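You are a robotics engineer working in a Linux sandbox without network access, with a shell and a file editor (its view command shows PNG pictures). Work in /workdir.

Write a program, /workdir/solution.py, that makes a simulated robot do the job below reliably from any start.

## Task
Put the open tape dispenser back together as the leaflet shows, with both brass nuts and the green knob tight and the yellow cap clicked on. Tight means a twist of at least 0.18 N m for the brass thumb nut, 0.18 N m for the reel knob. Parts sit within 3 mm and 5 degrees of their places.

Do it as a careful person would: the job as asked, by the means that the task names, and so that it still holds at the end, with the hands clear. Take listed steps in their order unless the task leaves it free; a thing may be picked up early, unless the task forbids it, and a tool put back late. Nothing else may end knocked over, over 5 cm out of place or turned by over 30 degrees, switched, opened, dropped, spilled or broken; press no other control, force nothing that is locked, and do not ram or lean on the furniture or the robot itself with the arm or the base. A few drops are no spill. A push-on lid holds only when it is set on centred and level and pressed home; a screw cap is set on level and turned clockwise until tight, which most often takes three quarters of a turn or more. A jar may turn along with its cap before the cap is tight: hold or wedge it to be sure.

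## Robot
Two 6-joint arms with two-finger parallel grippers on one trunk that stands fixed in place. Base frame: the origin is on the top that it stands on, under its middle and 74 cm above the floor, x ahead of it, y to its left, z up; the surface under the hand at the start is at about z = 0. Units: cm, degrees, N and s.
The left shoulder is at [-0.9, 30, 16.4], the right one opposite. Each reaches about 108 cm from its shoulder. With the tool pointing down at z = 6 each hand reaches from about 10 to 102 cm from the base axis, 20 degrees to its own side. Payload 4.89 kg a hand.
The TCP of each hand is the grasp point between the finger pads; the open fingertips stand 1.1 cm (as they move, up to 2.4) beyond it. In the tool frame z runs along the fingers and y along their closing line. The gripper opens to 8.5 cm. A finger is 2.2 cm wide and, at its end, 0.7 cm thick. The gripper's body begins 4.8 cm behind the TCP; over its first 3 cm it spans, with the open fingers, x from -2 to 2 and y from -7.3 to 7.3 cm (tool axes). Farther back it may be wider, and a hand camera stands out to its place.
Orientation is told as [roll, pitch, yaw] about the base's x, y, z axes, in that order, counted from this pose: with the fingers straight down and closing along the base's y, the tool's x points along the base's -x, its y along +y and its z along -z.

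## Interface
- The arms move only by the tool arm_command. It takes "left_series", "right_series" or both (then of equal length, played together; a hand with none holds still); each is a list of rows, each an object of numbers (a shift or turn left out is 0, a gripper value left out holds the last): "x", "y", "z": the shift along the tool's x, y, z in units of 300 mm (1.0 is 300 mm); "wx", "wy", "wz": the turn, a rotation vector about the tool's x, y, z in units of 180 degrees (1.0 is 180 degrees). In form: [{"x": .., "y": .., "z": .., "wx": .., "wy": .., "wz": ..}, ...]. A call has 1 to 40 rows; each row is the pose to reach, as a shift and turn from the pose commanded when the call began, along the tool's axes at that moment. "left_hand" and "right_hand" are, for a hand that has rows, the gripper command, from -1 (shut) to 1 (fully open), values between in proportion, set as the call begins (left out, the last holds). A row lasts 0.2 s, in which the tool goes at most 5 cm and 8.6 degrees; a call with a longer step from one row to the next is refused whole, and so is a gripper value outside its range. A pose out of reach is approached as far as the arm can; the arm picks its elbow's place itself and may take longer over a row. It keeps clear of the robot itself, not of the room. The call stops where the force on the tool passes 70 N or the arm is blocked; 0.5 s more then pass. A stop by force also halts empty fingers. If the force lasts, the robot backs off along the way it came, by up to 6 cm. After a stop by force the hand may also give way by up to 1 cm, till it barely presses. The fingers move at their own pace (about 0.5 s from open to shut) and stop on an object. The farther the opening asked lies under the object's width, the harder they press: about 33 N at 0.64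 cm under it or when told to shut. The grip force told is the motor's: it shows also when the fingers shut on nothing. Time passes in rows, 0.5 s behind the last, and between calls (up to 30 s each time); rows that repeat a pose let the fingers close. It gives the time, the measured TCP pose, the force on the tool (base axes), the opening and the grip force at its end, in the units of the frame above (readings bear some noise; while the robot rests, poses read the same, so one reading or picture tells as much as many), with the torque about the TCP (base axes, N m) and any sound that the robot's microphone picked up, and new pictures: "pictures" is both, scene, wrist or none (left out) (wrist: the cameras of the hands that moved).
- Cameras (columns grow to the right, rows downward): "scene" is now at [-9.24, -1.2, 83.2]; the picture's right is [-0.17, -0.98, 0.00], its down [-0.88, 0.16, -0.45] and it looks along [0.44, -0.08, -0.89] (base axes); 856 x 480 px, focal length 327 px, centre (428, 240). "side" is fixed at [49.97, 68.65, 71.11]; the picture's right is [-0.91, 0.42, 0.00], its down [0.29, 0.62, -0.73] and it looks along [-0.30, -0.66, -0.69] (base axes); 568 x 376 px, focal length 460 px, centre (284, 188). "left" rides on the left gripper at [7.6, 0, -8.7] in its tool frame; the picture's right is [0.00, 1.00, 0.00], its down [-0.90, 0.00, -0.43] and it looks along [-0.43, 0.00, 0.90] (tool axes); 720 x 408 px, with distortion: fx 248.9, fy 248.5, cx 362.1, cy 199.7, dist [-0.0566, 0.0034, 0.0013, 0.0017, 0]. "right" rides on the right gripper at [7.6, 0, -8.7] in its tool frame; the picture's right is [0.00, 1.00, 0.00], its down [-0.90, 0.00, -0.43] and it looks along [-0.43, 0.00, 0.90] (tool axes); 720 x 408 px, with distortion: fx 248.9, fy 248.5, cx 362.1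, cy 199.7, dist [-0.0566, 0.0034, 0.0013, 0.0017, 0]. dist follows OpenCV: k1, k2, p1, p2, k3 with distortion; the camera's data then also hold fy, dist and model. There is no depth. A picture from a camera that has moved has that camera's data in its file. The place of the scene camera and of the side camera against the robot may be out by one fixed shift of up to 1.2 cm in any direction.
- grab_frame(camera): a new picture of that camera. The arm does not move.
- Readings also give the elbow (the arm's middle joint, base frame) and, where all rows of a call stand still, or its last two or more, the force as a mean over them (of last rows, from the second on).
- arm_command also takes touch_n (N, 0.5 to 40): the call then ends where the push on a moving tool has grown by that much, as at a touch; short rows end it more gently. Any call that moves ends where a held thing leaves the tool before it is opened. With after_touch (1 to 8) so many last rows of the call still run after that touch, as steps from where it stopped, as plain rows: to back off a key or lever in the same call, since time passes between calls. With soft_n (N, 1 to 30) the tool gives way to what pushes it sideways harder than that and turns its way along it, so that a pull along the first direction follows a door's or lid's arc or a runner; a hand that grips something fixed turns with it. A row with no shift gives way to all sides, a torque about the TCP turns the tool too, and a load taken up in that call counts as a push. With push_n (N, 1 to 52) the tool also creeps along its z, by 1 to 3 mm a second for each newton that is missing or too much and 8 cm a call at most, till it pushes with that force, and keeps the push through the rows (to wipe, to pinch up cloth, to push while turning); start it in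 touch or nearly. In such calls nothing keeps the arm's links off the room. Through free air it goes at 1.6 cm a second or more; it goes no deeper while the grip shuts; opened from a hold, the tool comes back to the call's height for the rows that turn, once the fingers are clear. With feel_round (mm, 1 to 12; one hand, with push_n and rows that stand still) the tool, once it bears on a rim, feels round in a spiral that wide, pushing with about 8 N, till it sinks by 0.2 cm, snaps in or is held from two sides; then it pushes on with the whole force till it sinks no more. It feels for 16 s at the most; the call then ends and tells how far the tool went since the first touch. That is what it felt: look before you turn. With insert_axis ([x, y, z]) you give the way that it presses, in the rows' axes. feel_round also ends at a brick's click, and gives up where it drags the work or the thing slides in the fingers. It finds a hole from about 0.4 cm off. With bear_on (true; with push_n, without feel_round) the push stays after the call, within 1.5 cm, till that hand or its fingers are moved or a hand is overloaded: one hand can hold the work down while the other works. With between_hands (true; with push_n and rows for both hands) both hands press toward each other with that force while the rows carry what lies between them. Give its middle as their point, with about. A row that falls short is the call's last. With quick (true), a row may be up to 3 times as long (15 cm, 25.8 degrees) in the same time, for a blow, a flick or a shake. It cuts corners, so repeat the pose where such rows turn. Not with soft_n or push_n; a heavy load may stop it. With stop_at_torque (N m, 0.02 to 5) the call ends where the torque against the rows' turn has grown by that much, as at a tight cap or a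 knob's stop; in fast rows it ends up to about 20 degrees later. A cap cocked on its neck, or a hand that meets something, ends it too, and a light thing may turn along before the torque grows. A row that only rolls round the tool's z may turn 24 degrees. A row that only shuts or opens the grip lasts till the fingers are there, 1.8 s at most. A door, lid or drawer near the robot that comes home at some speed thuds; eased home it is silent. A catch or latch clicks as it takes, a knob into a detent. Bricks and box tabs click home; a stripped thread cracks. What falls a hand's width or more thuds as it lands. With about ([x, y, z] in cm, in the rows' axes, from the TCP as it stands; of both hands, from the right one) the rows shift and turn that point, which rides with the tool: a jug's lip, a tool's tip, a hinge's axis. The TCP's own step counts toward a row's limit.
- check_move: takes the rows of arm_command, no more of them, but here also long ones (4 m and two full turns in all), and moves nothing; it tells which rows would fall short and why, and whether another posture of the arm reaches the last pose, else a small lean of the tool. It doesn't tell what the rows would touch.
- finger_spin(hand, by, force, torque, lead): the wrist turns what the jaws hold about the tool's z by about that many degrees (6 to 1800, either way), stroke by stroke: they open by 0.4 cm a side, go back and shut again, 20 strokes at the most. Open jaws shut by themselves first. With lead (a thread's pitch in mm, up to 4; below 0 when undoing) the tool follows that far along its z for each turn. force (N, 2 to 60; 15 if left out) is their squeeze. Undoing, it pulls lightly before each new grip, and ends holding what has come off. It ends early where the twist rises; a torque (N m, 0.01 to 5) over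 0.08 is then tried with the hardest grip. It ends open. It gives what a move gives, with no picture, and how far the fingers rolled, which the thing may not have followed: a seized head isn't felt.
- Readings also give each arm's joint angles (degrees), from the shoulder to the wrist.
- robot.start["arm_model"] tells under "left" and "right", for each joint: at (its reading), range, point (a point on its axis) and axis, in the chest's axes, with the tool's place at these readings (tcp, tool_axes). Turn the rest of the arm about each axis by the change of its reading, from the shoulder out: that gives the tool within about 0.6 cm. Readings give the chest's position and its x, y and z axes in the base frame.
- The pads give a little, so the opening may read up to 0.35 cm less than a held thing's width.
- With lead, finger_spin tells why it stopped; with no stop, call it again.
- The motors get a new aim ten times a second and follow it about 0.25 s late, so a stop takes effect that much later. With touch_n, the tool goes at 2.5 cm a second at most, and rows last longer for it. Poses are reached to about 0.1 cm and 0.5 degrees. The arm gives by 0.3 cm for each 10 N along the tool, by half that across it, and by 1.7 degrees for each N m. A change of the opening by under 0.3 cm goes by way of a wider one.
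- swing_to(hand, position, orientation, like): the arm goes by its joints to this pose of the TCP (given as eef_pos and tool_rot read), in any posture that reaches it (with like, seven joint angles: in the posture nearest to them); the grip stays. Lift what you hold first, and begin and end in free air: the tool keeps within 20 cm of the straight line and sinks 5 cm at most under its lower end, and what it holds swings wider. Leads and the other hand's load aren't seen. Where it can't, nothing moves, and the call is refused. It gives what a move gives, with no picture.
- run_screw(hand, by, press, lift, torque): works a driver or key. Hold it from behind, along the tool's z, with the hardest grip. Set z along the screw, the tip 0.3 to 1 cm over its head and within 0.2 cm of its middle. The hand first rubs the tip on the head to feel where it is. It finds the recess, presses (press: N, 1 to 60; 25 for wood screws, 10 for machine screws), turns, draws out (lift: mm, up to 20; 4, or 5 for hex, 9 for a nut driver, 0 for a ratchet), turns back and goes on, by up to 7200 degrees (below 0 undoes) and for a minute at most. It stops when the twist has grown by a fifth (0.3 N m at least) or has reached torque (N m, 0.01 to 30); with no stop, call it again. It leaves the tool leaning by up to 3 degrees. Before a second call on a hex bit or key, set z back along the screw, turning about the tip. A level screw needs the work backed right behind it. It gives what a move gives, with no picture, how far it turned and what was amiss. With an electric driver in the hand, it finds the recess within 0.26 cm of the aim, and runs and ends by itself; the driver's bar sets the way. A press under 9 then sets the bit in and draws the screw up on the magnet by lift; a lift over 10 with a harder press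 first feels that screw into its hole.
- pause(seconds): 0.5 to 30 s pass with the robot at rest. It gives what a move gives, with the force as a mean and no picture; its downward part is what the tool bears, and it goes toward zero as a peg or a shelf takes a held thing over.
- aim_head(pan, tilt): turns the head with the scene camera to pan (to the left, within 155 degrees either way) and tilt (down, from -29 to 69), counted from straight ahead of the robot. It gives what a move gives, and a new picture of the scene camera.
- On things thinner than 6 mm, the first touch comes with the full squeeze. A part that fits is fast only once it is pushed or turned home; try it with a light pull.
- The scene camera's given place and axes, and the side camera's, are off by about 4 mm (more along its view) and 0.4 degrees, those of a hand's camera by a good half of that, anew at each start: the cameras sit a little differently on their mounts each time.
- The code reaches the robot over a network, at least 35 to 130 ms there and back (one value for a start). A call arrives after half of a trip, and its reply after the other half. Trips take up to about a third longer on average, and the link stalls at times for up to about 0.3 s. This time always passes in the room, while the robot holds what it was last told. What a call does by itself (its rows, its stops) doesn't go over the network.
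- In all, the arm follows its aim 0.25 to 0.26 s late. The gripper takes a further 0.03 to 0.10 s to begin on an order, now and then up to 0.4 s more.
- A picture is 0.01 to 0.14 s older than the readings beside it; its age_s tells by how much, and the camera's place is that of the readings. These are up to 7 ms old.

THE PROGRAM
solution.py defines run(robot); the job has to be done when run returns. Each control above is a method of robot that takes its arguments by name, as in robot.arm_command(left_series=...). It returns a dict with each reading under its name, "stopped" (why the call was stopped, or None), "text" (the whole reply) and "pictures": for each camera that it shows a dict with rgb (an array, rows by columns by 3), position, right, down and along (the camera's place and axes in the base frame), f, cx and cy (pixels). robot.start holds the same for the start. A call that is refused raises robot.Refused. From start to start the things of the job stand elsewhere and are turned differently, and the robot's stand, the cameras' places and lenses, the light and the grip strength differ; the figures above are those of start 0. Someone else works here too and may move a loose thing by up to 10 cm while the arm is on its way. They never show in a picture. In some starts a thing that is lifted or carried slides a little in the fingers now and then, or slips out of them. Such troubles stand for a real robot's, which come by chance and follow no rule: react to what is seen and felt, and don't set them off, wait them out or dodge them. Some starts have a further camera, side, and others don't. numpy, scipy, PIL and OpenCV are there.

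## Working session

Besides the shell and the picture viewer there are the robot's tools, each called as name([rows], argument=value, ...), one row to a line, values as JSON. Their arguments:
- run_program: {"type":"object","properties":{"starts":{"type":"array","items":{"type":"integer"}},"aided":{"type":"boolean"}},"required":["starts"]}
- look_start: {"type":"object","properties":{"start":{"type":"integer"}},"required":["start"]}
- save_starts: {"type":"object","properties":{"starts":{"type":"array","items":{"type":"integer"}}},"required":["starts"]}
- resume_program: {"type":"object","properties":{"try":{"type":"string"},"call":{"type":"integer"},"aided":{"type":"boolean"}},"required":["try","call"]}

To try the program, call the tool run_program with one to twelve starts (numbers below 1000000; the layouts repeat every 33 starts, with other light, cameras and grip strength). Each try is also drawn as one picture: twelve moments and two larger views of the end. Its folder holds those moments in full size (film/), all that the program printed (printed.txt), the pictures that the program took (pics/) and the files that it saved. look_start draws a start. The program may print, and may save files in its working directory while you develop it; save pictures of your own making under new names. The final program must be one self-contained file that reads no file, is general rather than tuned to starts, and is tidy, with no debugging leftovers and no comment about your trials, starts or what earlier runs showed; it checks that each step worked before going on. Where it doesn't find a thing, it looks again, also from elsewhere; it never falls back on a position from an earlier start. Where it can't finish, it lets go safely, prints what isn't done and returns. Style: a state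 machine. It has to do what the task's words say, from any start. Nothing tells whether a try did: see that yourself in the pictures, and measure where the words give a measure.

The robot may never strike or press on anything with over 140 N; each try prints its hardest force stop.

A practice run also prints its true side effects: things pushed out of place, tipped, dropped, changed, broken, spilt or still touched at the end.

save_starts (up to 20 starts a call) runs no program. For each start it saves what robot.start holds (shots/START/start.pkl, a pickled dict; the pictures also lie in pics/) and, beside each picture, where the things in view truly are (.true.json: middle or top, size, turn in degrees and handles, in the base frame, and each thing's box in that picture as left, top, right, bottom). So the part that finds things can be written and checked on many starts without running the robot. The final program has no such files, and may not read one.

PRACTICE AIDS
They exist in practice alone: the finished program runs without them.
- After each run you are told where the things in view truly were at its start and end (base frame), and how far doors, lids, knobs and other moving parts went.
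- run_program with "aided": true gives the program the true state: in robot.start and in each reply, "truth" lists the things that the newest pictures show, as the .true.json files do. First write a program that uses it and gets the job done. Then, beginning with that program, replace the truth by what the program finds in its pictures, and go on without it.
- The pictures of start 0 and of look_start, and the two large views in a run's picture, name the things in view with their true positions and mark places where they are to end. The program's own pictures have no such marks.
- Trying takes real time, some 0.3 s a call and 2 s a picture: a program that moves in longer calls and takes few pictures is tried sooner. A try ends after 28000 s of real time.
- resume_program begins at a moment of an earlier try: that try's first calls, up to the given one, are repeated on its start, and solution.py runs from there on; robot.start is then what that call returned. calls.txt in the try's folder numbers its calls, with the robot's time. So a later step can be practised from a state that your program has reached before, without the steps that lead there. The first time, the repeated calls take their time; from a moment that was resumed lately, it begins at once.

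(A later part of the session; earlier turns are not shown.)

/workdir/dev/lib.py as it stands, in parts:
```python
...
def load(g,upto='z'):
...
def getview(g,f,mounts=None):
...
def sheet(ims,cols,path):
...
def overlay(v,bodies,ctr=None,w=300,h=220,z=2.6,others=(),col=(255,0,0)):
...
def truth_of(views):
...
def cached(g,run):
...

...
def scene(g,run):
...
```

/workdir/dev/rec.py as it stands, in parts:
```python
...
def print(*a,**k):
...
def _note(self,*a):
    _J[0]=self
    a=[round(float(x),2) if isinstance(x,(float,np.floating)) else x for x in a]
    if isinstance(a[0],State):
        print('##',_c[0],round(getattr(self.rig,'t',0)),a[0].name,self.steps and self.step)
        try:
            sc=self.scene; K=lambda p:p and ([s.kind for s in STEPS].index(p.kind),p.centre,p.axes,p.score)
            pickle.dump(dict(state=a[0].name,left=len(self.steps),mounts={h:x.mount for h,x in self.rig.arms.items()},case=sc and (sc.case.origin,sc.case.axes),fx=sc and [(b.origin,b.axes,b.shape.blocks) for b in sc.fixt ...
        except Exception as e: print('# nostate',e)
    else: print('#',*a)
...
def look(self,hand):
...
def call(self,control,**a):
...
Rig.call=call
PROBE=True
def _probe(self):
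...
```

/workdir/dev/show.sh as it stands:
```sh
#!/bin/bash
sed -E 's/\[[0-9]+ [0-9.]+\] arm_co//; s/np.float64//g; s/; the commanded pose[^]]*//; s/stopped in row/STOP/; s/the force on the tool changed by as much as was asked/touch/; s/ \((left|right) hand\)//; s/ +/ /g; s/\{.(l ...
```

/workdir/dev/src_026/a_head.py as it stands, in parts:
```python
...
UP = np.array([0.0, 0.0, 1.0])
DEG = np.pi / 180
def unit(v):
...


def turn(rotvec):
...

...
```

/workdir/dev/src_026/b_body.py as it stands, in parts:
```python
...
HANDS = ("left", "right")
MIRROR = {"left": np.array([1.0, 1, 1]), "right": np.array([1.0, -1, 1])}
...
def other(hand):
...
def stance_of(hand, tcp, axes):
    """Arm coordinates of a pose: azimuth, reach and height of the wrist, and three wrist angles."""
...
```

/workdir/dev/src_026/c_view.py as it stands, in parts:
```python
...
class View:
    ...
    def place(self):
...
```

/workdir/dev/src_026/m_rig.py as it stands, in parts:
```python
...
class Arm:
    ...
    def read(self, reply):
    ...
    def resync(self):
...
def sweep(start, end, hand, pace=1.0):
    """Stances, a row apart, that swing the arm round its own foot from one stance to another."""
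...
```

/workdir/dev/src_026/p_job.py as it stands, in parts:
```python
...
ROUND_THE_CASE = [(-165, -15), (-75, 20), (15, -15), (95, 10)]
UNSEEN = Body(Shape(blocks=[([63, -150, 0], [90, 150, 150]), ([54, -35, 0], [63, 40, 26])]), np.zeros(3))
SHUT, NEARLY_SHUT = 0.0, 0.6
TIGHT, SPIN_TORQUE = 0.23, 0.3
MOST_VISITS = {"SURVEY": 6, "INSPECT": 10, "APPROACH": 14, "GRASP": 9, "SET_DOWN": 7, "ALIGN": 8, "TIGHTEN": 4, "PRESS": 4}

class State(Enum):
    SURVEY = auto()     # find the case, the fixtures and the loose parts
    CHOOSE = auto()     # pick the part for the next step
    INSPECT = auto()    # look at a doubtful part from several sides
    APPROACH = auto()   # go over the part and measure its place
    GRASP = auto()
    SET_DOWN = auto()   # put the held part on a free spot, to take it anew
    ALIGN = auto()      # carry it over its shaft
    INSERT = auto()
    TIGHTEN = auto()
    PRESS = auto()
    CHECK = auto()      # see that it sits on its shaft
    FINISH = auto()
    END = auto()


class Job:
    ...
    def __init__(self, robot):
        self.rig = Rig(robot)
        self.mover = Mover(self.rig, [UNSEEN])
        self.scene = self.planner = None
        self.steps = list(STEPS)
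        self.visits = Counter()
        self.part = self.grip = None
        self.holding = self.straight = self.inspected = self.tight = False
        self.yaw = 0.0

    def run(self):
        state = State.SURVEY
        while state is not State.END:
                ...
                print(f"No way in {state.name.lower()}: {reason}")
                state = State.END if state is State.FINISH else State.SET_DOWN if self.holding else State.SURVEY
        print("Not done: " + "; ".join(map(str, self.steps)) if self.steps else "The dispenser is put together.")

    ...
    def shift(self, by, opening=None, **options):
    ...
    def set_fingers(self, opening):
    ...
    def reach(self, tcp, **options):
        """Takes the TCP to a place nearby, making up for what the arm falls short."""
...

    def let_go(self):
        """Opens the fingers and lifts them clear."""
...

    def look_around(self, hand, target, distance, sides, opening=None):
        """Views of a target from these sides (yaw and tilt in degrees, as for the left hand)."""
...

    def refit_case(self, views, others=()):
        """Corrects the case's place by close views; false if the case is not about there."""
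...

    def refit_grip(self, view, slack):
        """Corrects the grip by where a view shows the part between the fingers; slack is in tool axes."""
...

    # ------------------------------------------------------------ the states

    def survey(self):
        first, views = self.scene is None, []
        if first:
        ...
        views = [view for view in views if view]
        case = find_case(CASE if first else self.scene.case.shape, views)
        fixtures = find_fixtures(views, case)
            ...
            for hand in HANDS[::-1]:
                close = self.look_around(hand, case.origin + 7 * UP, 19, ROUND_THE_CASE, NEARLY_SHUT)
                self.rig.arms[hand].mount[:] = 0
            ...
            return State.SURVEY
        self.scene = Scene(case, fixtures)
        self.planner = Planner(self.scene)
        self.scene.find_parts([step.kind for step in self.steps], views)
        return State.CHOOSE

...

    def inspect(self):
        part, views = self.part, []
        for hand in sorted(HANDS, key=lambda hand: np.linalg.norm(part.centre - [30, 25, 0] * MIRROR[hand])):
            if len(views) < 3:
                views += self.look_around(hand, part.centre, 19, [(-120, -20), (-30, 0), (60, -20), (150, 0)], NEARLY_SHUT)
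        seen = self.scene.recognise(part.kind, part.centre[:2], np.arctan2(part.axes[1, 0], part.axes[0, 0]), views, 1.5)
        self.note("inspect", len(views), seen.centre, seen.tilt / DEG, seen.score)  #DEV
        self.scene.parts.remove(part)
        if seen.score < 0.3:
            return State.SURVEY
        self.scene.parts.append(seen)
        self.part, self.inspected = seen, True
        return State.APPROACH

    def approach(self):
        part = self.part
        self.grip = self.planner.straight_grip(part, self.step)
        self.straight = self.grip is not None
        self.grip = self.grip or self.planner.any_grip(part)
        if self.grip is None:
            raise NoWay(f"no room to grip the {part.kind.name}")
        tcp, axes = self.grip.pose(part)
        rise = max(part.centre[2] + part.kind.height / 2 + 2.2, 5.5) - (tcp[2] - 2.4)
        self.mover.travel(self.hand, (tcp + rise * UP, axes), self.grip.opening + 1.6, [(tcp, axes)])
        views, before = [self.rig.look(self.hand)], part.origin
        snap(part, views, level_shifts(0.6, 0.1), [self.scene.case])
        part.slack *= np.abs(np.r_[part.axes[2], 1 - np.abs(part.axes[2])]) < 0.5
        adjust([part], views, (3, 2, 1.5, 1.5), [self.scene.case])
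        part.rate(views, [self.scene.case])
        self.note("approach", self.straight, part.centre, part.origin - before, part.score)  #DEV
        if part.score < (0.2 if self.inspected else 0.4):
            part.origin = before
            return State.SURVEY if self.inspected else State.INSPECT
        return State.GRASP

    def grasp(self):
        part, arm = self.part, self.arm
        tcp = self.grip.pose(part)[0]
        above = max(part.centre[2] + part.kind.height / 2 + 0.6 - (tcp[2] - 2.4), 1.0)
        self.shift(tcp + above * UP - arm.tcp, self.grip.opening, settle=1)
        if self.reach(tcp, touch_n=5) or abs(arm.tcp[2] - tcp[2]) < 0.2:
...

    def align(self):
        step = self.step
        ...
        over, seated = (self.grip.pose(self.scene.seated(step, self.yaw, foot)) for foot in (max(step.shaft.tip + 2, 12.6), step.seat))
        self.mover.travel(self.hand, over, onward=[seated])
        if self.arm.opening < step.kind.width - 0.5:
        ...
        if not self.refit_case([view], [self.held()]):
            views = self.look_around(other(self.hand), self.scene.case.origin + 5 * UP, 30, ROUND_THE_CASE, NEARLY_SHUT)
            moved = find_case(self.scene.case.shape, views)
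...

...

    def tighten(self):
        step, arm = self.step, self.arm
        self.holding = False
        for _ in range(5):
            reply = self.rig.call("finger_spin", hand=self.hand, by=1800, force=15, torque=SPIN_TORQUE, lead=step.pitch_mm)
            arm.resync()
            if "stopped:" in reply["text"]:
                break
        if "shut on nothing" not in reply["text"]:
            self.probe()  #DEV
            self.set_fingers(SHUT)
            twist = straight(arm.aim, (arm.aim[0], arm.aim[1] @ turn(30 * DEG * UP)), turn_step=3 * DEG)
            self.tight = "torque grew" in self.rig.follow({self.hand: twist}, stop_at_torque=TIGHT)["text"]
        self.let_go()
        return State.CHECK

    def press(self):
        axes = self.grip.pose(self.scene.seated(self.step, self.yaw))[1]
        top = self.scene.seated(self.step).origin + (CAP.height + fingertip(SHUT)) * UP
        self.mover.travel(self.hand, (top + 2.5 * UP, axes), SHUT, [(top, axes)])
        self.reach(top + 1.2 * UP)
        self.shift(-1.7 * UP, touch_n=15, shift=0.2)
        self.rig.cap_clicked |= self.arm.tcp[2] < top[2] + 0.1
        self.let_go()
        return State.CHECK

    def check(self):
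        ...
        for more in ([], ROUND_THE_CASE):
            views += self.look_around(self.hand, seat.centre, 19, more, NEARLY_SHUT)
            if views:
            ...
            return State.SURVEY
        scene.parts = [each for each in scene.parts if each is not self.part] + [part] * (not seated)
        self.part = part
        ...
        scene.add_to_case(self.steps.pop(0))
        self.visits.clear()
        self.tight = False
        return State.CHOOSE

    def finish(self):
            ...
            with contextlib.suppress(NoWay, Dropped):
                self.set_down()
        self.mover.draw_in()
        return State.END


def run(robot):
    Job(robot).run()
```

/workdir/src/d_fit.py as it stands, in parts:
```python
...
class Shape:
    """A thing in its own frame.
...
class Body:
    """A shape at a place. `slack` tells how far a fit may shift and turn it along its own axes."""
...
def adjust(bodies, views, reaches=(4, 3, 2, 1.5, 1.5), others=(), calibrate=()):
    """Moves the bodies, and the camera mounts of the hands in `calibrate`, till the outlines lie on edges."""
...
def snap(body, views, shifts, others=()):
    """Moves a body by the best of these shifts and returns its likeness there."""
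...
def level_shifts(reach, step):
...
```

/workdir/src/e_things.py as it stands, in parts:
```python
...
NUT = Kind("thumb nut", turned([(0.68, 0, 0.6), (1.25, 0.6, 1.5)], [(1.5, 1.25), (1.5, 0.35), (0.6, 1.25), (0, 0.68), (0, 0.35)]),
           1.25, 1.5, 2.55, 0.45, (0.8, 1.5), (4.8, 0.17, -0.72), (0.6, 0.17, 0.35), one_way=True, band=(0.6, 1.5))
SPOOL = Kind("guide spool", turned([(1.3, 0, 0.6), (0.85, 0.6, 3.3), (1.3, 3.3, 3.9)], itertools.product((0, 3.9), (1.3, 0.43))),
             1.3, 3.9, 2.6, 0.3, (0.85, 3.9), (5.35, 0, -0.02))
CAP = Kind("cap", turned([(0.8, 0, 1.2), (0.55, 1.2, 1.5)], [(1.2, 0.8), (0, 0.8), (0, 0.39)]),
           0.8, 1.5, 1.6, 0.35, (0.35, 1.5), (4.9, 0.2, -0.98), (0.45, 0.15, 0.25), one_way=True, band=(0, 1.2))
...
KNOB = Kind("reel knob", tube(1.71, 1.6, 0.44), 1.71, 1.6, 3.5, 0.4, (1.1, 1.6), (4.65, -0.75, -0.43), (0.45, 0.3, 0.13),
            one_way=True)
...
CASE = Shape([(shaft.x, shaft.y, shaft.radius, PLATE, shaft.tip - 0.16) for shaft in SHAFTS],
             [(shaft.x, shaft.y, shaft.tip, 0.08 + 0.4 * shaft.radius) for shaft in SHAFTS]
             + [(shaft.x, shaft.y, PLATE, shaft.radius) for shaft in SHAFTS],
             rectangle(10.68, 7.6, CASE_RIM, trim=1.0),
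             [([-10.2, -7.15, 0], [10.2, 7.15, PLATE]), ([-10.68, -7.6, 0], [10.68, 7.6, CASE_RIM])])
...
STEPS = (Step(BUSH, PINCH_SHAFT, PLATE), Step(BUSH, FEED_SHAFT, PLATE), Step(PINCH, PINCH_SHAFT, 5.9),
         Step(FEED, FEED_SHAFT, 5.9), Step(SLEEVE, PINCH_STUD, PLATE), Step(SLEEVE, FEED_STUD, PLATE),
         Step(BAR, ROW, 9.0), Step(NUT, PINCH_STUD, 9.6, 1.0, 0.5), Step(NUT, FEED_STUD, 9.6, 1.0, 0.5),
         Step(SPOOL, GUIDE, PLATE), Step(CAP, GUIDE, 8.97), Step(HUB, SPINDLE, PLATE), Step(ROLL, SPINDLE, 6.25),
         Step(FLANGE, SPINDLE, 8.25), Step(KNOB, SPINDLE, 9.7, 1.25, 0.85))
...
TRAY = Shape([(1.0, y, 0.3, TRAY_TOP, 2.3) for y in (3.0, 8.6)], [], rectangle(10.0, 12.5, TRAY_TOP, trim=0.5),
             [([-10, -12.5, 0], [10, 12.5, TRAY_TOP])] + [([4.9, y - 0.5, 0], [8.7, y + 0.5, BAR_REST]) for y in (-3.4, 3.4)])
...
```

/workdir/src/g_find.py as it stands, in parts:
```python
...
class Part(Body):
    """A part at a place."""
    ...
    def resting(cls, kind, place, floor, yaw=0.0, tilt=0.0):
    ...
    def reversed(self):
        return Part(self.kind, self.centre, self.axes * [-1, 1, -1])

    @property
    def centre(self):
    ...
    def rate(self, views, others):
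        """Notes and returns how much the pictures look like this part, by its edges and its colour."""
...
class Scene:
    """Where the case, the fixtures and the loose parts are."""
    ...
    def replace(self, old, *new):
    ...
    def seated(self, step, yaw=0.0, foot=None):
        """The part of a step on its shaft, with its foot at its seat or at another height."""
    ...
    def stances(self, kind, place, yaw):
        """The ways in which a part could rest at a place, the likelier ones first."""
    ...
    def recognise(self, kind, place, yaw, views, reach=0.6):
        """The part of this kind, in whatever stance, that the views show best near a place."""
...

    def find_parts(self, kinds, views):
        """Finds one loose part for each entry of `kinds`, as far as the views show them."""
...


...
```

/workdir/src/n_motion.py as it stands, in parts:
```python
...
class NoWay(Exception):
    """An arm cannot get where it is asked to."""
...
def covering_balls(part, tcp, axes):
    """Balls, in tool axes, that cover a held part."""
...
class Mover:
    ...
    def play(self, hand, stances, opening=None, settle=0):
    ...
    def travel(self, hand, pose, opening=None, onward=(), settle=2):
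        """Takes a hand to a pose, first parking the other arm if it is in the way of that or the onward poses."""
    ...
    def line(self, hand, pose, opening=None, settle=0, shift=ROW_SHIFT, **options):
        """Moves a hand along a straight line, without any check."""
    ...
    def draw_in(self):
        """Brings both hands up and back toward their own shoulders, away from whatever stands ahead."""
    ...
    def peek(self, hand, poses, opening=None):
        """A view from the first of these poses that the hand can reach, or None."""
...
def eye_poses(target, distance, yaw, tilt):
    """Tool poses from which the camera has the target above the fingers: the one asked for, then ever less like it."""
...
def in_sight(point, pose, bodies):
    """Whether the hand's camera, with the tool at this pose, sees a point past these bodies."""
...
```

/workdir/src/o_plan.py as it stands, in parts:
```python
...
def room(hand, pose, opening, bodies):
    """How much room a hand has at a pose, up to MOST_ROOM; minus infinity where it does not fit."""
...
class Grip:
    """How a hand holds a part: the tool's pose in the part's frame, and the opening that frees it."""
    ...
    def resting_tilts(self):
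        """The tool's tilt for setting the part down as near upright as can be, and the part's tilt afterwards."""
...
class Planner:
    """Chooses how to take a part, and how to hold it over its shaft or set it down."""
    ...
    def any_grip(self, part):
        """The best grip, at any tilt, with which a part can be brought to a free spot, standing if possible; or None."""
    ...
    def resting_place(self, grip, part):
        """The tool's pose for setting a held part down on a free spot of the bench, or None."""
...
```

```bash
cd /workdir; python3 - <<'E'
def sub(f,a,b,n=1):
    s=open(f).read(); assert s.count(a)>=1,(f,a); open(f,'w').write(s.replace(a,b,n))
def between(f,a,b,new):
    s=open(f).read(); i=s.index(a); j=s.index(b,i); open(f,'w').write(s[:i]+new+s[j:])
f='src/p_job.py'
between(f,'TIGHT, SPIN_TORQUE','\n\nclass State','''SPIN_TORQUE, TIGHT, VERY_TIGHT = 0.22, 0.215, 0.36
MOST_VISITS = {"SURVEY": 10, "INSPECT": 20, "APPROACH": 30, "GRASP": 20, "SET_DOWN": 16, "ALIGN": 12, "TIGHTEN": 6, "PRESS": 4}
''')
sub(f,'''        self.scene = self.planner = None
''','''        self.scene = Scene()
        self.planner = Planner(self.scene)
''')
sub(f,'''State.END if state is State.FINISH else State.SET_DOWN if self.holding else State.SURVEY''',
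'''State.END if state is State.FINISH else State.SET_DOWN if self.holding else State.CHOOSE if self.scene.case else State.SURVEY''')
sub(f,'''    def let_go(self):''','''    def travel_over(self, pose, goal, opening=None):
        """Takes the hand to a pose over its goal; a goal to which there is no way is not tried again."""
        try:
            self.mover.travel(self.hand, pose, opening, [goal])
        except NoWay:
            self.planner.failures.append((self.hand, goal))
            raise

    def let_go(self):''')
between(f,'    def look_around(','    def refit_case','''    def look_around(self, hand, target, sides, past=(), distance=19):
        """Views of a target past these bodies, from these sides (yaw and tilt in degrees, as for the left hand)."""
        views = []
        for yaw, tilt in sides:
            poses = eye_poses(target, distance, yaw * DEG * MIRROR[hand][1], tilt * DEG)
            views.append(self.mover.peek(hand, (pose for pose in poses if in_sight(target, pose, past)), NEARLY_SHUT))
        return [view for view in views if view]

''')
sub(f,'first, views = self.scene is None, []','scene, views = self.scene, []\n        first = scene.case is None')
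sub(f,'CASE if first else self.scene.case.shape','CASE if first else scene.case.shape')
sub(f,'self.look_around(hand, case.origin + 7 * UP, 19, ROUND_THE_CASE, NEARLY_SHUT)','self.look_around(hand, case.origin + 7 * UP, ROUND_THE_CASE)')
sub(f,'''        self.scene = Scene(case, fixtures)
        self.planner = Planner(self.scene)
        self.scene.find_parts(''','''        scene.case, scene.fixtures = case, fixtures
        scene.find_parts(''')
between(f,'    def inspect(self):','    def align(self):','''    def inspect(self):
        part, views = self.part, []
        for hand in sorted(HANDS, key=lambda hand: np.linalg.norm(part.centre - [30, 25, 0] * MIRROR[hand])):
            if len(views) < 3:
                views += self.look_around(hand, part.centre + 0.5 * UP, ROUND_A_PART, [self.scene.case])
        seen = self.scene.recognise(part.kind, part.centre[:2], np.arctan2(part.axes[1, 0], part.axes[0, 0]), views, 2.1)
        self.note("inspect", len(views), seen.centre, seen.tilt / DEG, seen.score)  #DEV
        if seen.score < 0.3:
            return State.SURVEY
        if part.kind is KNOB and seen.lengthwise @ part.lengthwise < 0:
            seen = seen.reversed()      # its ends look alike
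        self.scene.replace(part, seen)
        self.part, self.inspected = seen, True
        return State.APPROACH

    def approach(self):
        part, case = self.part, self.scene.case
        straight_grip = self.planner.straight_grip(part, self.step)
        grip = straight_grip or self.planner.any_grip(part)
        if grip is None:
            print(f"No room to grip the {part.kind.name}.")
            self.planner.failures.clear()
            return State.SURVEY if self.inspected else State.INSPECT
        self.grip, self.straight = grip, straight_grip is not None
        hover, bodies = grip.hover(part), self.scene.bodies(part.centre, 16, part)
        wide = grip.opening + 1.6
        self.travel_over(hover, grip.pose(part), wide if room(grip.hand, hover, wide, bodies) > 0 else grip.opening)
        view = self.rig.look(grip.hand)
        if self.inspected and not in_sight(part.centre, hover, [case]):
            return State.GRASP
        seen = self.scene.measure(part, view)
        self.note("approach", self.straight, seen.centre, seen.centre - part.centre, seen.score)  #DEV
        if seen.score < (0.2 if self.inspected else 0.4):
            return State.SURVEY if self.inspected else State.INSPECT
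        if part.kind in (NUT, CAP) and not (part.tipped or self.inspected) and self.scene.measure(part.reversed(), view).score > seen.score:
            return State.INSPECT
        self.scene.replace(part, seen)
        self.part = seen
        return State.GRASP if room(grip.hand, grip.pose(seen), grip.opening, bodies) > 0 else State.APPROACH

    def grasp(self):
        part, arm = self.part, self.arm
        tcp, axes = self.grip.pose(part)
        above = max(part.centre[2] + part.kind.height / 2 + 0.6 - (tcp[2] - 2.4), 1.0)
        self.shift(tcp + above * UP - arm.tcp, self.grip.opening, settle=1)
        if self.reach(tcp, touch_n=5) or abs(arm.tcp[2] - tcp[2]) < 0.2:
            self.set_fingers(SHUT)
            if -0.4 - 0.7 * (part.kind is SPOOL and part.tipped) < arm.opening - part.kind.width < 0.3:
                closing = arm.axes[:, 1]
                squared = turn(unit(np.cross(closing, part.lengthwise)) * np.arcsin(closing @ part.lengthwise))
                held = Part(part.kind, part.centre + closing * ((arm.tcp - tcp) @ closing), squared @ part.axes)
                self.grip = Grip(self.hand, held, (arm.tcp, arm.axes), self.grip.opening)
                self.refit_grip(self.rig.look(self.hand), np.array([0.1, 0, 0, 0, 0, 0]))
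                self.take_up()
                if self.step.pitch_mm and np.linalg.norm((part.centre - self.scene.seated(self.step).centre)[:2]) < 0.5:
                    return State.TIGHTEN
                return State.ALIGN if self.straight else State.SET_DOWN
        self.planner.failures.append((self.hand, (tcp, axes)))
        self.let_go()
        return State.INSPECT

    def set_down(self):
        pose = self.planner.resting_place(self.grip, self.part)
        if pose is None:
            self.planner.failures.clear()
            raise NoWay("no free spot")
        tcp, axes = pose
        self.travel_over((tcp + 1.5 * UP, axes), pose)
        self.shift(tcp - 0.5 * UP - self.arm.tcp, touch_n=3, shift=0.25)
        held, rest = self.held(), self.grip.resting_tilts()[1]
        self.let_go()
        ahead = held.axes[:, 2 if rest == np.pi / 2 else 0]
        part = Part.resting(held.kind, held.centre, 0, np.arctan2(ahead[1], ahead[0]), rest)
        self.scene.replace(self.part, part)
        self.part, self.inspected = part, False
        return State.INSPECT if part.tipped else State.APPROACH

''')
sub(f,'''    def let_go(self):''','''    def take_up(self):
        self.holding = True
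        self.mover.load[self.hand] = covering_balls(self.held(), self.arm.tcp, self.arm.axes)

    def let_go(self):''')
sub(f,'self.mover.travel(self.hand, over, onward=[seated])','self.travel_over(over, seated)')
sub(f,'self.look_around(other(self.hand), self.scene.case.origin + 5 * UP, 30, ROUND_THE_CASE, NEARLY_SHUT)','self.look_around(other(self.hand), self.scene.case.origin + 5 * UP, ROUND_THE_CASE, distance=30)')
between(f,'    def tighten(self):','    def press(self):','''    def tighten(self):
        step, arm = self.step, self.arm
        self.holding, axes = False, arm.aim[1]
        height = self.grip.pose(self.scene.seated(step, 0, step.seat + 0.2))[0][2]
        for _ in range(5):
            reply = self.rig.call("finger_spin", hand=self.hand, by=1080, force=15, torque=SPIN_TORQUE, lead=step.pitch_mm)
            arm.resync()
            back = stance_of(self.hand, np.array([*arm.tcp[:2], height]), axes)
            self.mover.play(self.hand, sweep(arm.stance, back, self.hand), self.grip.opening, settle=1)
            if "stopped:" in reply["text"]:
                break
        borne = [0.0]
        while not self.tight and len(borne) <= 6:
            borne.append(self.twist())
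            self.tight = borne[-1] > VERY_TIGHT or min(borne[-2:]) > TIGHT
        self.note("twists", np.array(borne))  #DEV
        if max(borne) < 0.08 and self.comes_off():
            print(f"The {step.kind.name} does not take the thread; it is turned over.")
            self.grip = Grip(self.hand, self.held().reversed(), (arm.tcp, arm.axes), self.grip.opening)
            self.take_up()
            return State.SET_DOWN
        self.let_go()
        return State.CHECK

''')
sub(f,'''    # ------------------------------------------------------------ the states
''','''    def twist(self):
        """Grips a nut or knob, turns it on by a few degrees and returns the greatest twist that it bore."""
        start, most = self.arm.aim, 0.0
        self.set_fingers(SHUT)
        for angle in (4, 8, 12):
            if most < VERY_TIGHT:
                self.mover.line(self.hand, (start[0], start[1] @ turn(angle * DEG * UP)))
                most = max(most, self.arm.torque[2])
        self.set_fingers(self.grip.opening)
        self.mover.line(self.hand, start)
        return most

    def comes_off(self):
        """Grips a nut or knob and pulls lightly; true if it comes up its shaft."""
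        self.shift(-0.2 * UP)
        self.set_fingers(SHUT)
        return self.arm.opening > self.grip.kind.width - 0.4 and self.shift(UP, touch_n=3, shift=0.1)["complete"]

    # ------------------------------------------------------------ the states
''')
sub(f,'self.look_around(self.hand, seat.centre, 19, more, NEARLY_SHUT)','self.look_around(self.hand, seat.centre, more)')
sub(f,'scene.parts = [each for each in scene.parts if each is not self.part] + [part] * (not seated)','scene.replace(self.part, *[part] * (not seated))')
sub(f,'''        self.visits.clear()
''','''        self.visits.clear()
        self.planner.failures.clear()
''')
sub(f,'''                self.set_down()
        self.mover.draw_in()''','''                self.set_down()
        if self.holding:
            with contextlib.suppress(Dropped):
                self.shift(-self.arm.tcp[2] * UP, touch_n=3)
            self.let_go()
        self.mover.draw_in()''')
sub(f,'''UNSEEN =''','''ROUND_A_PART = [(-120, -25), (-30, 10), (60, -25), (150, 10)]
UNSEEN =''')
f='src/g_find.py'
sub(f,'''    def find_parts(self''','''    def measure(self, part, view):
        """The part, in the same stance, at the place nearby at which a close view shows it."""
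        seen = Part(part.kind, part.centre, part.axes)
        seen.slack *= np.abs(np.r_[part.axes[2], 1 - np.abs(part.axes[2])]) < 0.5
        snap(seen, [view], level_shifts(0.6, 0.1), [self.case])
        adjust([seen], [view], (3, 2, 1.5, 1.5), [self.case])
        seen.rate([view], [self.case])
        return seen

    def find_parts(self''')
sub(f,'''        return Part(self.kind, self.centre, self.axes * [-1, 1, -1])
''','''        part = Part(self.kind, self.centre, self.axes * [-1, 1, -1])
        part.score = self.score
        return part
''')
s=open('dev/rec.py').read(); s=s[:s.index('PROBE=True')].replace('case=sc and (','case=sc.case and (')
open('dev/rec.py','w').write(s)
E
grep -n "reel\|knob" runs/026_start0/log.txt | head -0; grep -n "PROBE" runs/026_start{0,3,5}/log.txt | cut -c1-420 | head -4; cat dev/p8.py
```

```text
runs/026_start0/log.txt:406:# PROBE nut 0/0/-1 4/0/37 8/1/29 12/1/22 16/1/15 8/1/-14 0/1/-11 -7/-2/-26 -15/-10/-24 -24/-19/-13 -32/-26/-4 -40/-35/-3 -48/-43/-2 -56/-51/1 -52/-47/2 -48/-43/2 -44/-39/8 -40/-35/3 -36/-31/9 -32/-27/7 -28/-24/14 -24/-20/17 -20/-17/12 -16/-15/16 -12/-11/21 -8/-8/32 -4/-5/28 -0/-2/36 4/-2/32 8/-1/25 12/-1/22 16/-1/15
runs/026_start0/log.txt:654:# PROBE knob 0/0/20 3/3/18 7/7/36 11/10/46 15/13/58 9/8/-42 0/0/-28 -8/-8/-15 -16/-16/-15 -24/-24/-7 -32/-33/-5 -40/-40/-6 -48/-48/2 -56/-56/3 -52/-53/2 -48/-49/1 -45/-45/1 -40/-41/3 -36/-37/3 -32/-33/9 -28/-28/4 -24/-25/7 -20/-21/13 -16/-17/4 -12/-13/19 -8/-9/23 -5/-5/26 -1/-1/29 4/3/14 7/7/38 11/10/46 15/13/57
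runs/026_start3/log.txt:411:# PROBE nut 0/0/8 4/0/31 8/0/18 12/0/12 16/0/9 9/0/-15 0/0/-7 -4/0/-13 -5/0/-3 -5/0/-11 -5/-1/-2 -5/0/-6 -5/0/0 -6/-1/-1 -2/2/9 2/6/14 6/9/11 10/12/17 14/16/15 18/20/18 22/23/20 26/26/17 30/30/11 34/34/9 38/38/10 42/42/12 46/45/18 50/49/6 54/53/11 58/57/15 62/61/6 66/63/15
runs/026_start3/log.txt:652:# PROBE knob 0/0/-5 3/2/43 7/5/44 11/8/45 15/8/42 8/8/-39 0/2/-39 -8/-6/-18 -16/-14/-16 -24/-22/-8 -32/-30/-7 -40/-39/-3 -48/-46/-2 -56/-55/-3 -52/-51/1 -48/-47/6 -44/-43/-2 -40/-39/0 -36/-35/0 -33/-31/8 -28/-27/7 -25/-23/7 -20/-19/18 -16/-15/17 -13/-11/15 -9/-8/25 -5/-4/31 -1/-1/32 3/2/35 7/5/45 11/9/51 15/10/42
import sys; sys.path[:0]=['/workdir/dev','/workdir']
import lib,time,glob
lib.load(globals(),'g')
for r in sys.argv[1:]:
    V,c,fx=lib.cached(globals(),'023_start'+r); S=Scene(c,fx); T=[t for t in lib.truth_of(V) if t['kind']!='case']; K={lib.short(s.kind):s.kind for s in STEPS}
    for t in T:
        k=K[t['kind']]; place=np.array(t['centre'][:2])+.1; G=list(S.stances(k,place,0))
        if len(G)<3 and t['tilt']<5: continue
        views=[v for v in V[:10] if np.linalg.norm(v.place[:2]-place)<1.3*v.place[2]]; o=[]
        for guesses in G:
            sc=[snap(g,views,level_shifts(.6,.15),[c]) for g in guesses]; f=[]
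            for i in np.argsort(sc)[-3:]:
                adjust([guesses[i]],views,(2.5,1.5,1.5),[c]); guesses[i].rate(views,[c]); f.append(guesses[i])
            b=max(f,key=lambda p:p.score); o.append('%.2f t%d e%.2f'%(b.score,b.tilt/DEG,np.linalg.norm(b.centre-t['centre'])))
        print(r,t['kind'],t['tilt'],o)
```

```bash
cd /workdir; cat dev/tight.py; python3 dev/tight.py 026_start{0,3,5,7,9,11,19}; grep -h "PROBE nut" runs/026_start{5,7,9,11,19}/log.txt | cut -c1-420; grep -n -B42 "PROBE nut" runs/026_start3/log.txt | dev/show.sh /dev/stdin 250 | head -22
```

```text
import sys,re,pickle,numpy as np
for run in sys.argv[1:]:
    L=open('runs/%s/log.txt'%run).read().split('\n'); out=[]
    for i,l in enumerate(L):
        if l.startswith('##') and 'TIGHTEN' in l and 'INSERT' in [x for x in L[:i] if x.startswith('##')][-1]:
            a=int([x for x in L[:i] if x.startswith('view')][-1].split()[1]); nxt=[j for j in range(i,len(L)) if L[j].startswith('view')]
            if not nxt: continue
            w='knob' if 'knob' in l else 'nut'; y=[]
            for n in (a,a+1):
                d=pickle.load(open('runs/%s/v%03d.pkl'%(run,n),'rb')); tcp=d['arms'][d['hand']][0]
                if not d['truth']: break
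                t=min([t for t in d['truth'] if w in t['name']],key=lambda t:np.linalg.norm(t['centre']-tcp)); c=[t for t in d['truth'] if 'case' in t['name']][0]; y.append(t['yaw']-c['yaw'])
            rolled=re.findall(r'rolled: (\d+)',' '.join(L[i:nxt[0]]))
            out.append('%s %s %s'%(w,round((y[0]-y[1])%360) if len(y)==2 else '',','.join(rolled)))
    print(run,' | '.join(out))
026_start0 nut 32 1020,1080,86 | nut 31 1020,1080,86 | knob 27 1020,900,234
026_start3 nut 25 1070,1080,11 | nut 137 1030,1080,447 | knob 25 1080,900,184
026_start5 nut 26 1070,1080,12 | nut 77 1020,1080,202 | knob 26 1020,900,234
026_start7 nut 31 1030,1080,498 | nut 28 1030,1080,421,29 | knob 23 1020,900,234
026_start9 nut 47 1030,1080,421 | nut 27 1070,1080,37 | knob 28 1090,890,184
026_start11 nut 27 1080,1080,21 | nut 33 1030,1080,183 | knob 29 1020,900,233
026_start19 nut 27 1070,1080,11 | nut 30 1090,1080,17
# PROBE nut 0/0/4 4/0/26 7/0/23 12/0/13 16/0/5 8/0/-13 0/-1/-2 -8/-6/-10 -16/-10/-6 -24/-14/-8 -32/-21/-4 -40/-26/-6 -48/-34/-4 -56/-41/-6 -52/-40/5 -48/-37/7 -44/-36/1 -40/-35/11 -36/-34/26 -32/-32/5 -28/-28/5 -24/-24/6 -20/-20/8 -16/-17/10 -12/-13/14 -8/-9/14 -4/-5/11 -0/-1/11 4/3/9 8/7/9 12/10/14 16/14/13
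# PROBE nut 0/0/6 4/2/16 8/4/21 12/4/17 16/4/17 8/4/-10 0/4/-20 -8/4/-23 -16/4/-13 -24/4/-6 -32/4/-26 -40/4/-11 -48/4/-13 -56/4/-4 -52/4/24 -48/4/20 -44/4/15 -40/4/9 -36/4/10 -32/4/12 -28/4/23 -24/4/22 -20/4/15 -17/4/20 -12/4/15 -8/4/12 -4/4/5 -0/4/15 4/4/23 8/4/23 12/4/22 16/4/12
# PROBE nut 0/0/10 4/0/26 8/0/22 12/0/16 16/0/9 8/0/-6 0/0/-3 -7/-1/-24 -16/-9/-8 -24/-17/-10 -32/-25/-1 -40/-34/-2 -48/-42/-1 -56/-50/-2 -52/-46/1 -48/-42/3 -44/-38/-1 -40/-34/4 -36/-30/4 -32/-27/7 -28/-22/15 -24/-18/5 -20/-15/10 -16/-13/16 -12/-11/18 -9/-8/16 -5/-5/27 -0/-2/28 4/-2/23 8/-2/21 12/-2/13 16/-2/5
# PROBE nut 0/0/3 4/1/37 7/1/24 12/1/20 16/1/18 9/1/-14 0/1/-11 -7/-4/-19 -16/-13/-6 -24/-20/-8 -32/-29/-7 -40/-36/-5 -48/-44/0 -56/-52/-4 -52/-49/3 -48/-45/1 -44/-41/4 -40/-37/5 -36/-33/5 -32/-29/2 -28/-26/9 -24/-22/12 -20/-18/8 -16/-14/9 -12/-11/10 -8/-7/20 -4/-5/30 -0/-2/26 3/0/30 8/0/26 12/0/21 16/1/14
# PROBE nut 0/0/10 3/0/36 7/0/25 11/0/19 16/0/21 8/0/-22 0/0/-12 -8/-2/-29 -16/-10/-21 -24/-17/-13 -32/-25/-5 -40/-34/-5 -48/-41/-2 -56/-50/-5 -52/-46/3 -48/-42/5 -44/-38/4 -40/-34/0 -36/-30/11 -32/-26/8 -28/-23/9 -25/-20/15 -20/-17/22 -16/-14/1 -13/-11/28 -9/-8/32 -5/-5/36 -1/-3/39 3/-3/35 8/-2/20 11/-2/21 15/-2/16
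# PROBE nut 0/0/8 3/1/29 7/3/42 11/3/26 16/4/20 8/4/-5 0/3/-23 -7/-5/-24 -16/-13/-13 -24/-21/-9 -32/-29/-3 -40/-37/-2 -48/-45/-3 -56/-53/-3 -52/-49/2 -48/-46/3 -44/-42/6 -40/-37/1 -36/-34/-1 -32/-30/1 -28/-26/3 -24/-22/2 -20/-18/14 -16/-14/16 -12/-11/17 -8/-8/17 -4/-5/26 -0/-2/28 4/1/34 8/4/25 11/4/27 16/4/22
369- 559.0 r n2 {'touch_n': 5} -> [28.15 12.07 14.01] [0.0, 0.0, 29.0] F[0.6 -0.9 -2. ] T[0. 0. 0.] w2.57 g26 
370-# engage [0. 0.07 12.02]
371- 560.4 r n2 {'touch_n': 6} -> [28.11 12.03 12.93] [0.1, 0.0, 29.0] F[-0.3 0.1 0.4] T[0.01 -0.03 0.02] w2.52 g26 ["STOP 2: touch]
372-# inserted 10.19 10.1
373-## 228 560 TIGHTEN thumb nut on the feed-side stud
374- 620.5 finger_spin r n0 {'hand': 'right', 'by': 1800, 'force': 15, 'torque': 0.3, 'lead': 1.0} -> [28.04 11.94 12.58] [0.8, -0.3, -101.5] F[0.3 0.4 -0.2] T[0.02 -0.04 0.05] w3.80 g0 ['fingers rolled: 1030.0', 'strokes: 7']
375- 689.0 finger_spin r n0 {'hand': 'right', 'by': 1800, 'force': 15, 'torque': 0.3, 'lead': 1.0} -> [27.97 11.95 12.2 ] [-0.1, -0.6, -101.3] F[0. -0.3 -1.1] T[0.03 0.03 0. ] w3.80 g0 ['fingers rolled: 1080.0', 'strokes: 7']
376- 746.5 finger_spin r n0 {'hand': 'right', 'by': 1800, 'force': 15, 'torque': 0.3, 'lead': 1.0} -> [27.86 11.91 12.02] [0.4, 0.1, 165.2] F[-0.2 0.6 -1.1] T[-0.01 -0.02 0.02] w3.80 g0 ['fingers rolled: 447.0', 'strokes: 7', 'stopped: the twist at t
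377- 748.8 r n9 -> [27.82 11.91 11.99] [0.3, -0.3, -134.6] F[-0.1 0.3 0. ] T[0.01 0. -0.01] w3.80 g0 
378- 750.4 r n4 h-1.0 -> [27.82 11.91 12. ] [0.3, -0.3, -134.5] F[-0.2 0.4 -0.2] T[0.05 -0.03 0.1 ] w2.53 g26 
379- 751.1 r n1 {'pictures': 'wrist'} -> [27.82 11.91 12. ] [0.3, -0.3, -134.5] F[0.8 -0.3 0.6] T[0.18 0.13 0.08] w2.53 g26 
380- 751.9 r n1 {'pictures': 'wrist'} -> [27.87 11.95 12. ] [0.1, -0.4, -138.4] F[-2.3 -0.3 -0.2] T[-0.04 0.02 0.31] w2.58 g26 
381- 752.7 r n1 {'pictures': 'wrist'} -> [27.81 11.89 11.99] [0.2, 0.1, -142.3] F[-2.8 2.4 0.3] T[0.09 0.03 0.18] w2.58 g26 
382- 753.5 r n1 {'pictures': 'wrist'} -> [27.84 11.92 12.01] [0.3, -0.3, -146.6] F[-1.9 4.3 0. ] T[0.09 0.05 0.12] w2.58 g26 
383- 754.3 r n1 {'pictures': 'wrist'} -> [27.85 11.92 12. ] [0.3, -0.3, -150.4] F[0.1 0.2 0.6] T[0.02 -0.01 0.09] w2.55 g26 
384- 755.0 r n1 {'pictures': 'wrist'} -> [27.86 11.93 12. ] [0.2, -0.3, -143.1] F[-0.1 0. 0.2] T[0.01 0.01 -0.15] w2.59 g25 
385- 755.8 r n1 {'pictures': 'wrist'} -> [27.86 11.94 12. ] [0.2, -0.3, -135.0] F[-0.1 -0.8 -1.1] T[0.06 0.06 -0.07] w2.54 g26 
386- 756.6 r n1 {'pictures': 'wrist'} -> [27.8 11.87 11.99] [0.4, -0.5, -130.0] F[3.2 -3.1 0.9] T[0.03 0.12 -0.13] w2.54 g26 ['right hand out of reach, approached as far as the arm can: row 1 (row 1: joint 6 at its end (1 is at the shoulder); short b
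387- 757.4 r n1 {'pictures': 'wrist'} -> [27.8 11.87 11.99] [0.4, -0.5, -129.9] F[2.7 -3.1 -0.3] T[0.05 0.03 -0.03] w2.54 g26 ['right hand out of reach, approached as far as the arm can: row 1 (row 1: joint 6 at its end (1 is at the shoulder); short 
388- 758.1 r n1 {'pictures': 'wrist'} -> [27.77 11.88 11.99] [0.7, -0.2, -129.6] F[5.6 -6.6 0.2] T[0.07 0.12 -0.11] w2.54 g26 ['right hand out of reach, approached as far as the arm can: row 1 (row 1: joint 6 at its end (1 is at the shoulder); short 
389- 758.9 r n1 {'pictures': 'wrist'} -> [27.75 11.88 12. ] [0.8, -0.2, -129.5] F[7. -5.8 0.5] T[0.09 0.06 -0.02] w2.54 g26 ['right hand out of reach, approached as far as the arm can: row 1 (row 1: joint 6 at its end (1 is at the shoulder); short by
390- 759.7 r n1 {'pictures': 'wrist'} -> [27.71 11.95 11.98] [1.1, -0.5, -129.2] F[8.3 -4.8 0.4] T[0.09 0.07 -0.06] w2.54 g26 ['right hand out of reach, approached as far as the arm can: row 1 (row 1: joint 6 at its end (1 is at the shoulder); short 
```

```bash
cd /workdir; for s in 3 5; do echo == $s; grep -n -A32 "PROBE nut" runs/026_start$s/log.txt | tail -32 | grep -v "^[0-9]*-view\|case" | dev/show.sh /dev/stdin 330 | grep "finger_spin\|torque\|##"; done; grep -n -B42 "PROBE nut" runs/026_start5/log.txt | dev/show.sh /dev/stdin 200 | sed -n 4,26p | cut -c1-180
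```

```text
== 3
414- 781.7 r n11 {'stop_at_torque': 0.23} -> [27.23 12.3 12.05] [0.0, 1.3, 134.0] F[-0.1 -1. 1.5] T[-0.05 0.07 0.03] w2.52 g25 ['STOP 11: the torque grew by the amount asked]
417-## 270 784 CHECK thumb nut on the feed-side stud
421-## 271 784 CHOOSE guide spool on the guide shaft
422-## 271 784 APPROACH guide spool on the guide shaft
427-## 274 794 GRASP guide spool on the guide shaft
435-## 280 802 ALIGN guide spool on the guide shaft
440-## 282 806 INSERT guide spool on the guide shaft
== 5
477- 937.9 l n11 {'stop_at_torque': 0.23} -> [28.4 5.71 12.1 ] [0.0, -0.7, -160.3] F[-0.2 -0.3 -0.2] T[0.04 -0.03 -0.13] w2.53 g26 ['STOP 7: the torque grew by the amount asked]
480-## 325 941 CHECK thumb nut on the feed-side stud
484-## 326 941 CHOOSE guide spool on the guide shaft
485-## 326 941 APPROACH guide spool on the guide shaft
489-## 328 945 GRASP guide spool on the guide shaft
496-## 333 951 ALIGN guide spool on the guide shaft
501-## 335 955 INSERT guide spool on the guide shaft
377- 609.5 r n2 {'push_n': 10, 'feel_round': 4} -> [28.42 5.59 12.53] [0.0, 0.2, 17.3] F[3.9 -1.1 -1. ] T[0. -0.04 0.03] w2.50 g25 ['went: [0.4, 0.0, -0.2]', 'STOP 2: it sank and b
378-# inserted 9.87 10.1
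379-## 235 610 TIGHTEN thumb nut on the feed-side stud
380- 668.4 finger_spin r n0 {'hand': 'right', 'by': 1800, 'force': 15, 'torque': 0.3, 'lead': 1.0} -> [28.34 5.51 12.26] [0.1, 0.4, -102.8] F[0.1 -1.2 0. ] T[-0.02 -0.03 -0.01] w3.
381- 737.9 finger_spin r n0 {'hand': 'right', 'by': 1800, 'force': 15, 'torque': 0.3, 'lead': 1.0} -> [28.39 5.55 12.01] [0.5, 0.1, -103.6] F[0.2 -0.3 0.1] T[0.02 -0.02 0. ] w3.78 
382- 777.2 finger_spin r n0 {'hand': 'right', 'by': 1800, 'force': 15, 'torque': 0.3, 'lead': 1.0} -> [28.48 5.56 12.01] [-0.2, -0.9, 51.5] F[-0.5 -0.7 -0.4] T[-0.01 0.03 -0.01] w3
383- 778.8 r n4 h-1.0 -> [28.48 5.57 12.02] [-0.2, -0.9, 51.6] F[-0.1 0.7 0. ] T[-0.09 -0.12 0.13] w2.53 g26 
384- 779.5 r n1 {'pictures': 'wrist'} -> [28.48 5.57 12.02] [-0.2, -0.9, 51.6] F[-0.7 0. 1.5] T[-0.01 0.04 0.04] w2.53 g26 
385- 780.3 r n1 {'pictures': 'wrist'} -> [28.45 5.53 12.02] [-0.3, -0.9, 47.9] F[2.7 -1.6 1.3] T[-0.02 -0.02 0.26] w2.56 g25 
386- 781.0 r n1 {'pictures': 'wrist'} -> [28.46 5.53 12.01] [-0.2, -0.9, 44.1] F[-0.1 0.4 0.3] T[-0.01 0.01 0.23] w2.56 g26 
387- 781.8 r n1 {'pictures': 'wrist'} -> [28.46 5.53 12.01] [-0.2, -0.9, 40.0] F[0.2 -1.3 0.3] T[0.07 0.08 0.13] w2.61 g25 
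388- 782.6 r n1 {'pictures': 'wrist'} -> [28.46 5.52 12.01] [-0.2, -0.9, 35.8] F[0.2 -0.4 -0.1] T[0.08 0.09 0.05] w2.56 g26 
389- 783.4 r n1 {'pictures': 'wrist'} -> [28.46 5.53 12. ] [-0.1, -0.9, 43.2] F[0.5 1. 0.2] T[0.02 0.01 -0.13] w2.60 g26 
390- 784.1 r n1 {'pictures': 'wrist'} -> [28.45 5.53 11.99] [-0.1, -0.9, 51.3] F[-0.5 -0.7 1. ] T[0. 0.07 -0.02] w2.52 g26 
391- 784.9 r n1 {'pictures': 'wrist'} -> [28.44 5.53 11.99] [0.0, -0.8, 59.2] F[0. -1.1 0.8] T[-0.02 0.08 -0.1 ] w2.52 g26 
392- 785.6 r n1 {'pictures': 'wrist'} -> [28.43 5.54 11.98] [-0.4, -0.5, 67.3] F[-1.4 0.7 2.5] T[0.05 0.04 -0.06] w2.52 g26 
393- 786.4 r n1 {'pictures': 'wrist'} -> [28.43 5.56 11.99] [-0.5, -0.6, 75.5] F[-1.9 -0.8 -0.4] T[0.03 -0.02 -0.08] w2.56 g26 
394- 787.2 r n1 {'pictures': 'wrist'} -> [28.43 5.56 11.99] [-0.4, -0.7, 83.4] F[0.8 1. 0.9] T[0.02 -0.04 -0.04] w2.56 g26 
395- 787.9 r n1 {'pictures': 'wrist'} -> [28.41 5.58 11.98] [-0.7, -0.7, 91.5] F[-0.2 0.1 0.1] T[0.09 -0.04 -0.06] w2.56 g26 
396- 788.7 r n1 {'pictures': 'wrist'} -> [28.4 5.59 11.99] [-0.6, -0.3, 99.4] F[-2.6 4.4 0.6] T[0.02 0.14 -0.04] w2.56 g26 
397- 789.5 r n1 {'pictures': 'wrist'} -> [28.39 5.59 12.01] [-0.5, -0.2, 107.2] F[-2.6 0.8 1.3] T[-0.06 0.22 -0.06] w2.56 g26 
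398- 790.2 r n1 {'pictures': 'wrist'} -> [28.4 5.56 12. ] [-0.5, -0.5, 103.7] F[-3.3 -0.3 0.6] T[-0.04 0.11 0.05] w2.56 g26 
399- 791.0 r n1 {'pictures': 'wrist'} -> [28.4 5.54 12.01] [-0.7, -0.3, 99.6] F[-1. -1. 1.2] T[-0.04 0.08 0.07] w2.56 g26 
```

```bash
cd /workdir; cat > dev/n7.py <<'E'
import sys; sys.path[:0]=['/workdir/dev','/workdir']
import lib,time,glob,pickle,re
lib.load(globals(),'g')
from lib import getview
def state(run,f):
    d=pickle.load(open(f,'rb')); S=Scene(); S.case=Body(CASE,*d['case']); S.fixtures=[Body(Shape(blocks=b) if i else TRAY,o,a) for i,(o,a,b) in enumerate(d['fx'])]; return d,S
for run in sorted(glob.glob('runs/02[46]*')):
    out=[]
    for f in sorted(glob.glob(run+'/s0*.pkl')):
        d=pickle.load(open(f,'rb'))
        if d['state']=='GRASP' and STEPS[d['part'][0]].kind in (NUT,CAP):
            d,S=state(run,f); v=getview(globals(),run+'/v%03d.pkl'%(d['view']-1)); p=Part(STEPS[d['part'][0]].kind,*d['part'][1:3])
            t=min(v.truth,key=lambda t:np.linalg.norm(t['centre']-p.centre)); a,b=S.measure(p,v),S.measure(p.reversed(),v)
            out.append('%s%d %.2f/%.2f'%(p.kind.name[0],t.get('tilt',-1),a.score,b.score))
    print(run[5:],' '.join(out))
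d,S=state(0,'runs/026_start21/s0311.pkl'); V=[getview(globals(),'runs/026_start21/v%03d.pkl'%i) for i in range(88,98)]
p=S.recognise(NUT,np.array([42.5,7.3]),0,V); print(p.centre,p.tilt/DEG,p.score)
for r in sorted(glob.glob('runs/023*')):
    V,c,fx=lib.cached(globals(),r[5:]); S=Scene(); S.case,S.fixtures=c,fx
    o=[]
    for t in lib.truth_of(V):
        if t['kind'] in('nut','cap'):
            p=S.recognise(NUT if t['kind']=='nut' else CAP,np.array(t['centre'][:2])+.1,0,V[:10]); o.append('%s t%d %.2f e%.2f'%(t['kind'],p.tilt/DEG,p.score,np.linalg.norm(p.centre-t['centre'])))
    print(r[-2:],o)
E
python3 dev/n7.py
```

```text
024_start0 
024_start10 t0 0.63/0.38 t0 0.71/0.44 c0 0.71/0.61
024_start2 t0 0.73/0.45 t0 0.73/0.46 c0 0.61/0.51
026_start0 t0 0.39/0.17 t0 0.46/0.28 c0 0.73/0.62
026_start11 t0 0.47/0.22 t0 0.67/0.39 t0 0.74/0.47 c0 0.75/0.66
026_start17 
026_start18 
026_start19 t0 0.69/0.40 t0 0.73/0.43 c0 0.67/0.56 c0 0.70/0.59 c0 0.68/0.58 c0 0.68/0.56
026_start21 t0 0.64/0.39 t0 0.69/0.39 t0 0.43/0.16 t0 0.74/0.41 t180 0.54/0.55 t180 0.50/0.60 t180 0.49/0.57 t180 0.41/0.57 t180 0.42/0.59
026_start26 
026_start3 t0 0.74/0.48 t0 0.68/0.41 c0 0.78/0.59 c0 0.77/0.64
026_start30 
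026_start5 t0 0.69/0.42 t0 0.67/0.45 t0 0.58/0.32 c0 0.72/0.61
026_start7 t0 0.68/0.42 t0 0.69/0.45 c0 0.78/0.54 c0 0.73/0.60
026_start9 t0 0.67/0.41 t0 0.61/0.33 c0 0.73/0.54
[42.445  7.176  0.79 ] 46.14548735266105 0.6340624889550792
33 ['nut t0 0.67 e0.14', 'nut t0 0.68 e0.14', 'cap t0 0.85 e0.09']
36 ['nut t0 0.83 e0.11', 'nut t0 0.82 e0.06', 'cap t0 0.82 e0.09']
38 ['nut t0 0.71 e0.05', 'nut t0 0.78 e0.09', 'cap t0 0.83 e0.06']
40 ['nut t0 0.71 e0.06', 'nut t0 0.64 e0.16', 'cap t0 0.80 e0.05']
42 ['nut t0 0.78 e0.06', 'nut t0 0.62 e0.14', 'cap t0 0.76 e0.12']
44 ['nut t0 0.75 e0.06', 'nut t0 0.72 e0.10', 'cap t0 0.84 e0.06']
50 ['nut t0 0.81 e0.06', 'nut t0 0.75 e0.05', 'cap t0 0.78 e0.08']
51 ['nut t0 0.61 e0.08', 'nut t0 0.65 e0.16', 'cap t0 0.65 e0.09']
52 ['nut t0 0.66 e0.09', 'nut t0 0.60 e0.10', 'cap t0 0.76 e0.14']
54 ['nut t0 0.76 e0.08', 'nut t0 0.72 e0.06', 'cap t0 0.83 e0.08']
59 ['nut t0 0.67 e0.05', 'nut t0 0.78 e0.10', 'cap t0 0.81 e0.07']
63 ['nut t0 0.81 e0.06', 'nut t45 0.60 e0.55', 'cap t0 0.85 e0.13']
```

```bash
cd /workdir; cat > dev/n8.py <<'E'
exec(open('dev/n7.py').read().split('for run in')[0])
from lib import overlay,sheet
d,S=state(0,'runs/026_start21/s0311.pkl'); V=[getview(globals(),'runs/026_start21/v%03d.pkl'%i) for i in range(88,99)]
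def per(S,kind,place,views):
    views=[v for v in views if np.linalg.norm(v.place[:2]-place)<1.3*v.place[2]]; o=[]
    for G in S.stances(kind,place,0):
        sc=[snap(g,views,level_shifts(.6,.15),[S.case]) for g in G]
        for i in np.argsort(sc)[-3:]:
            adjust([G[i]],views,(2.5,1.5,1.5),[S.case]); G[i].rate(views,[S.case]); o.append(G[i])
    print(['t%d %.2f'%(p.tilt/DEG,p.score) for p in o]); return o
o=per(S,NUT,np.array([42.5,7.3]),V[:10]); a=[p for p in o if p.tilt>3][0]; b=max(o,key=lambda p:p.score)
sheet([overlay(V[i],[p],[42.5,7.4,.75],44,44,8,[S.case]) for p in (a,b) for i in (0,2,4,10)],4,'a.png')
E
python3 dev/n8.py
```

```text
['t0 0.51', 't180 0.58', 't89 0.30', 't89 0.31', 't89 0.36', 't47 0.51', 't47 0.54', 't46 0.63']
```

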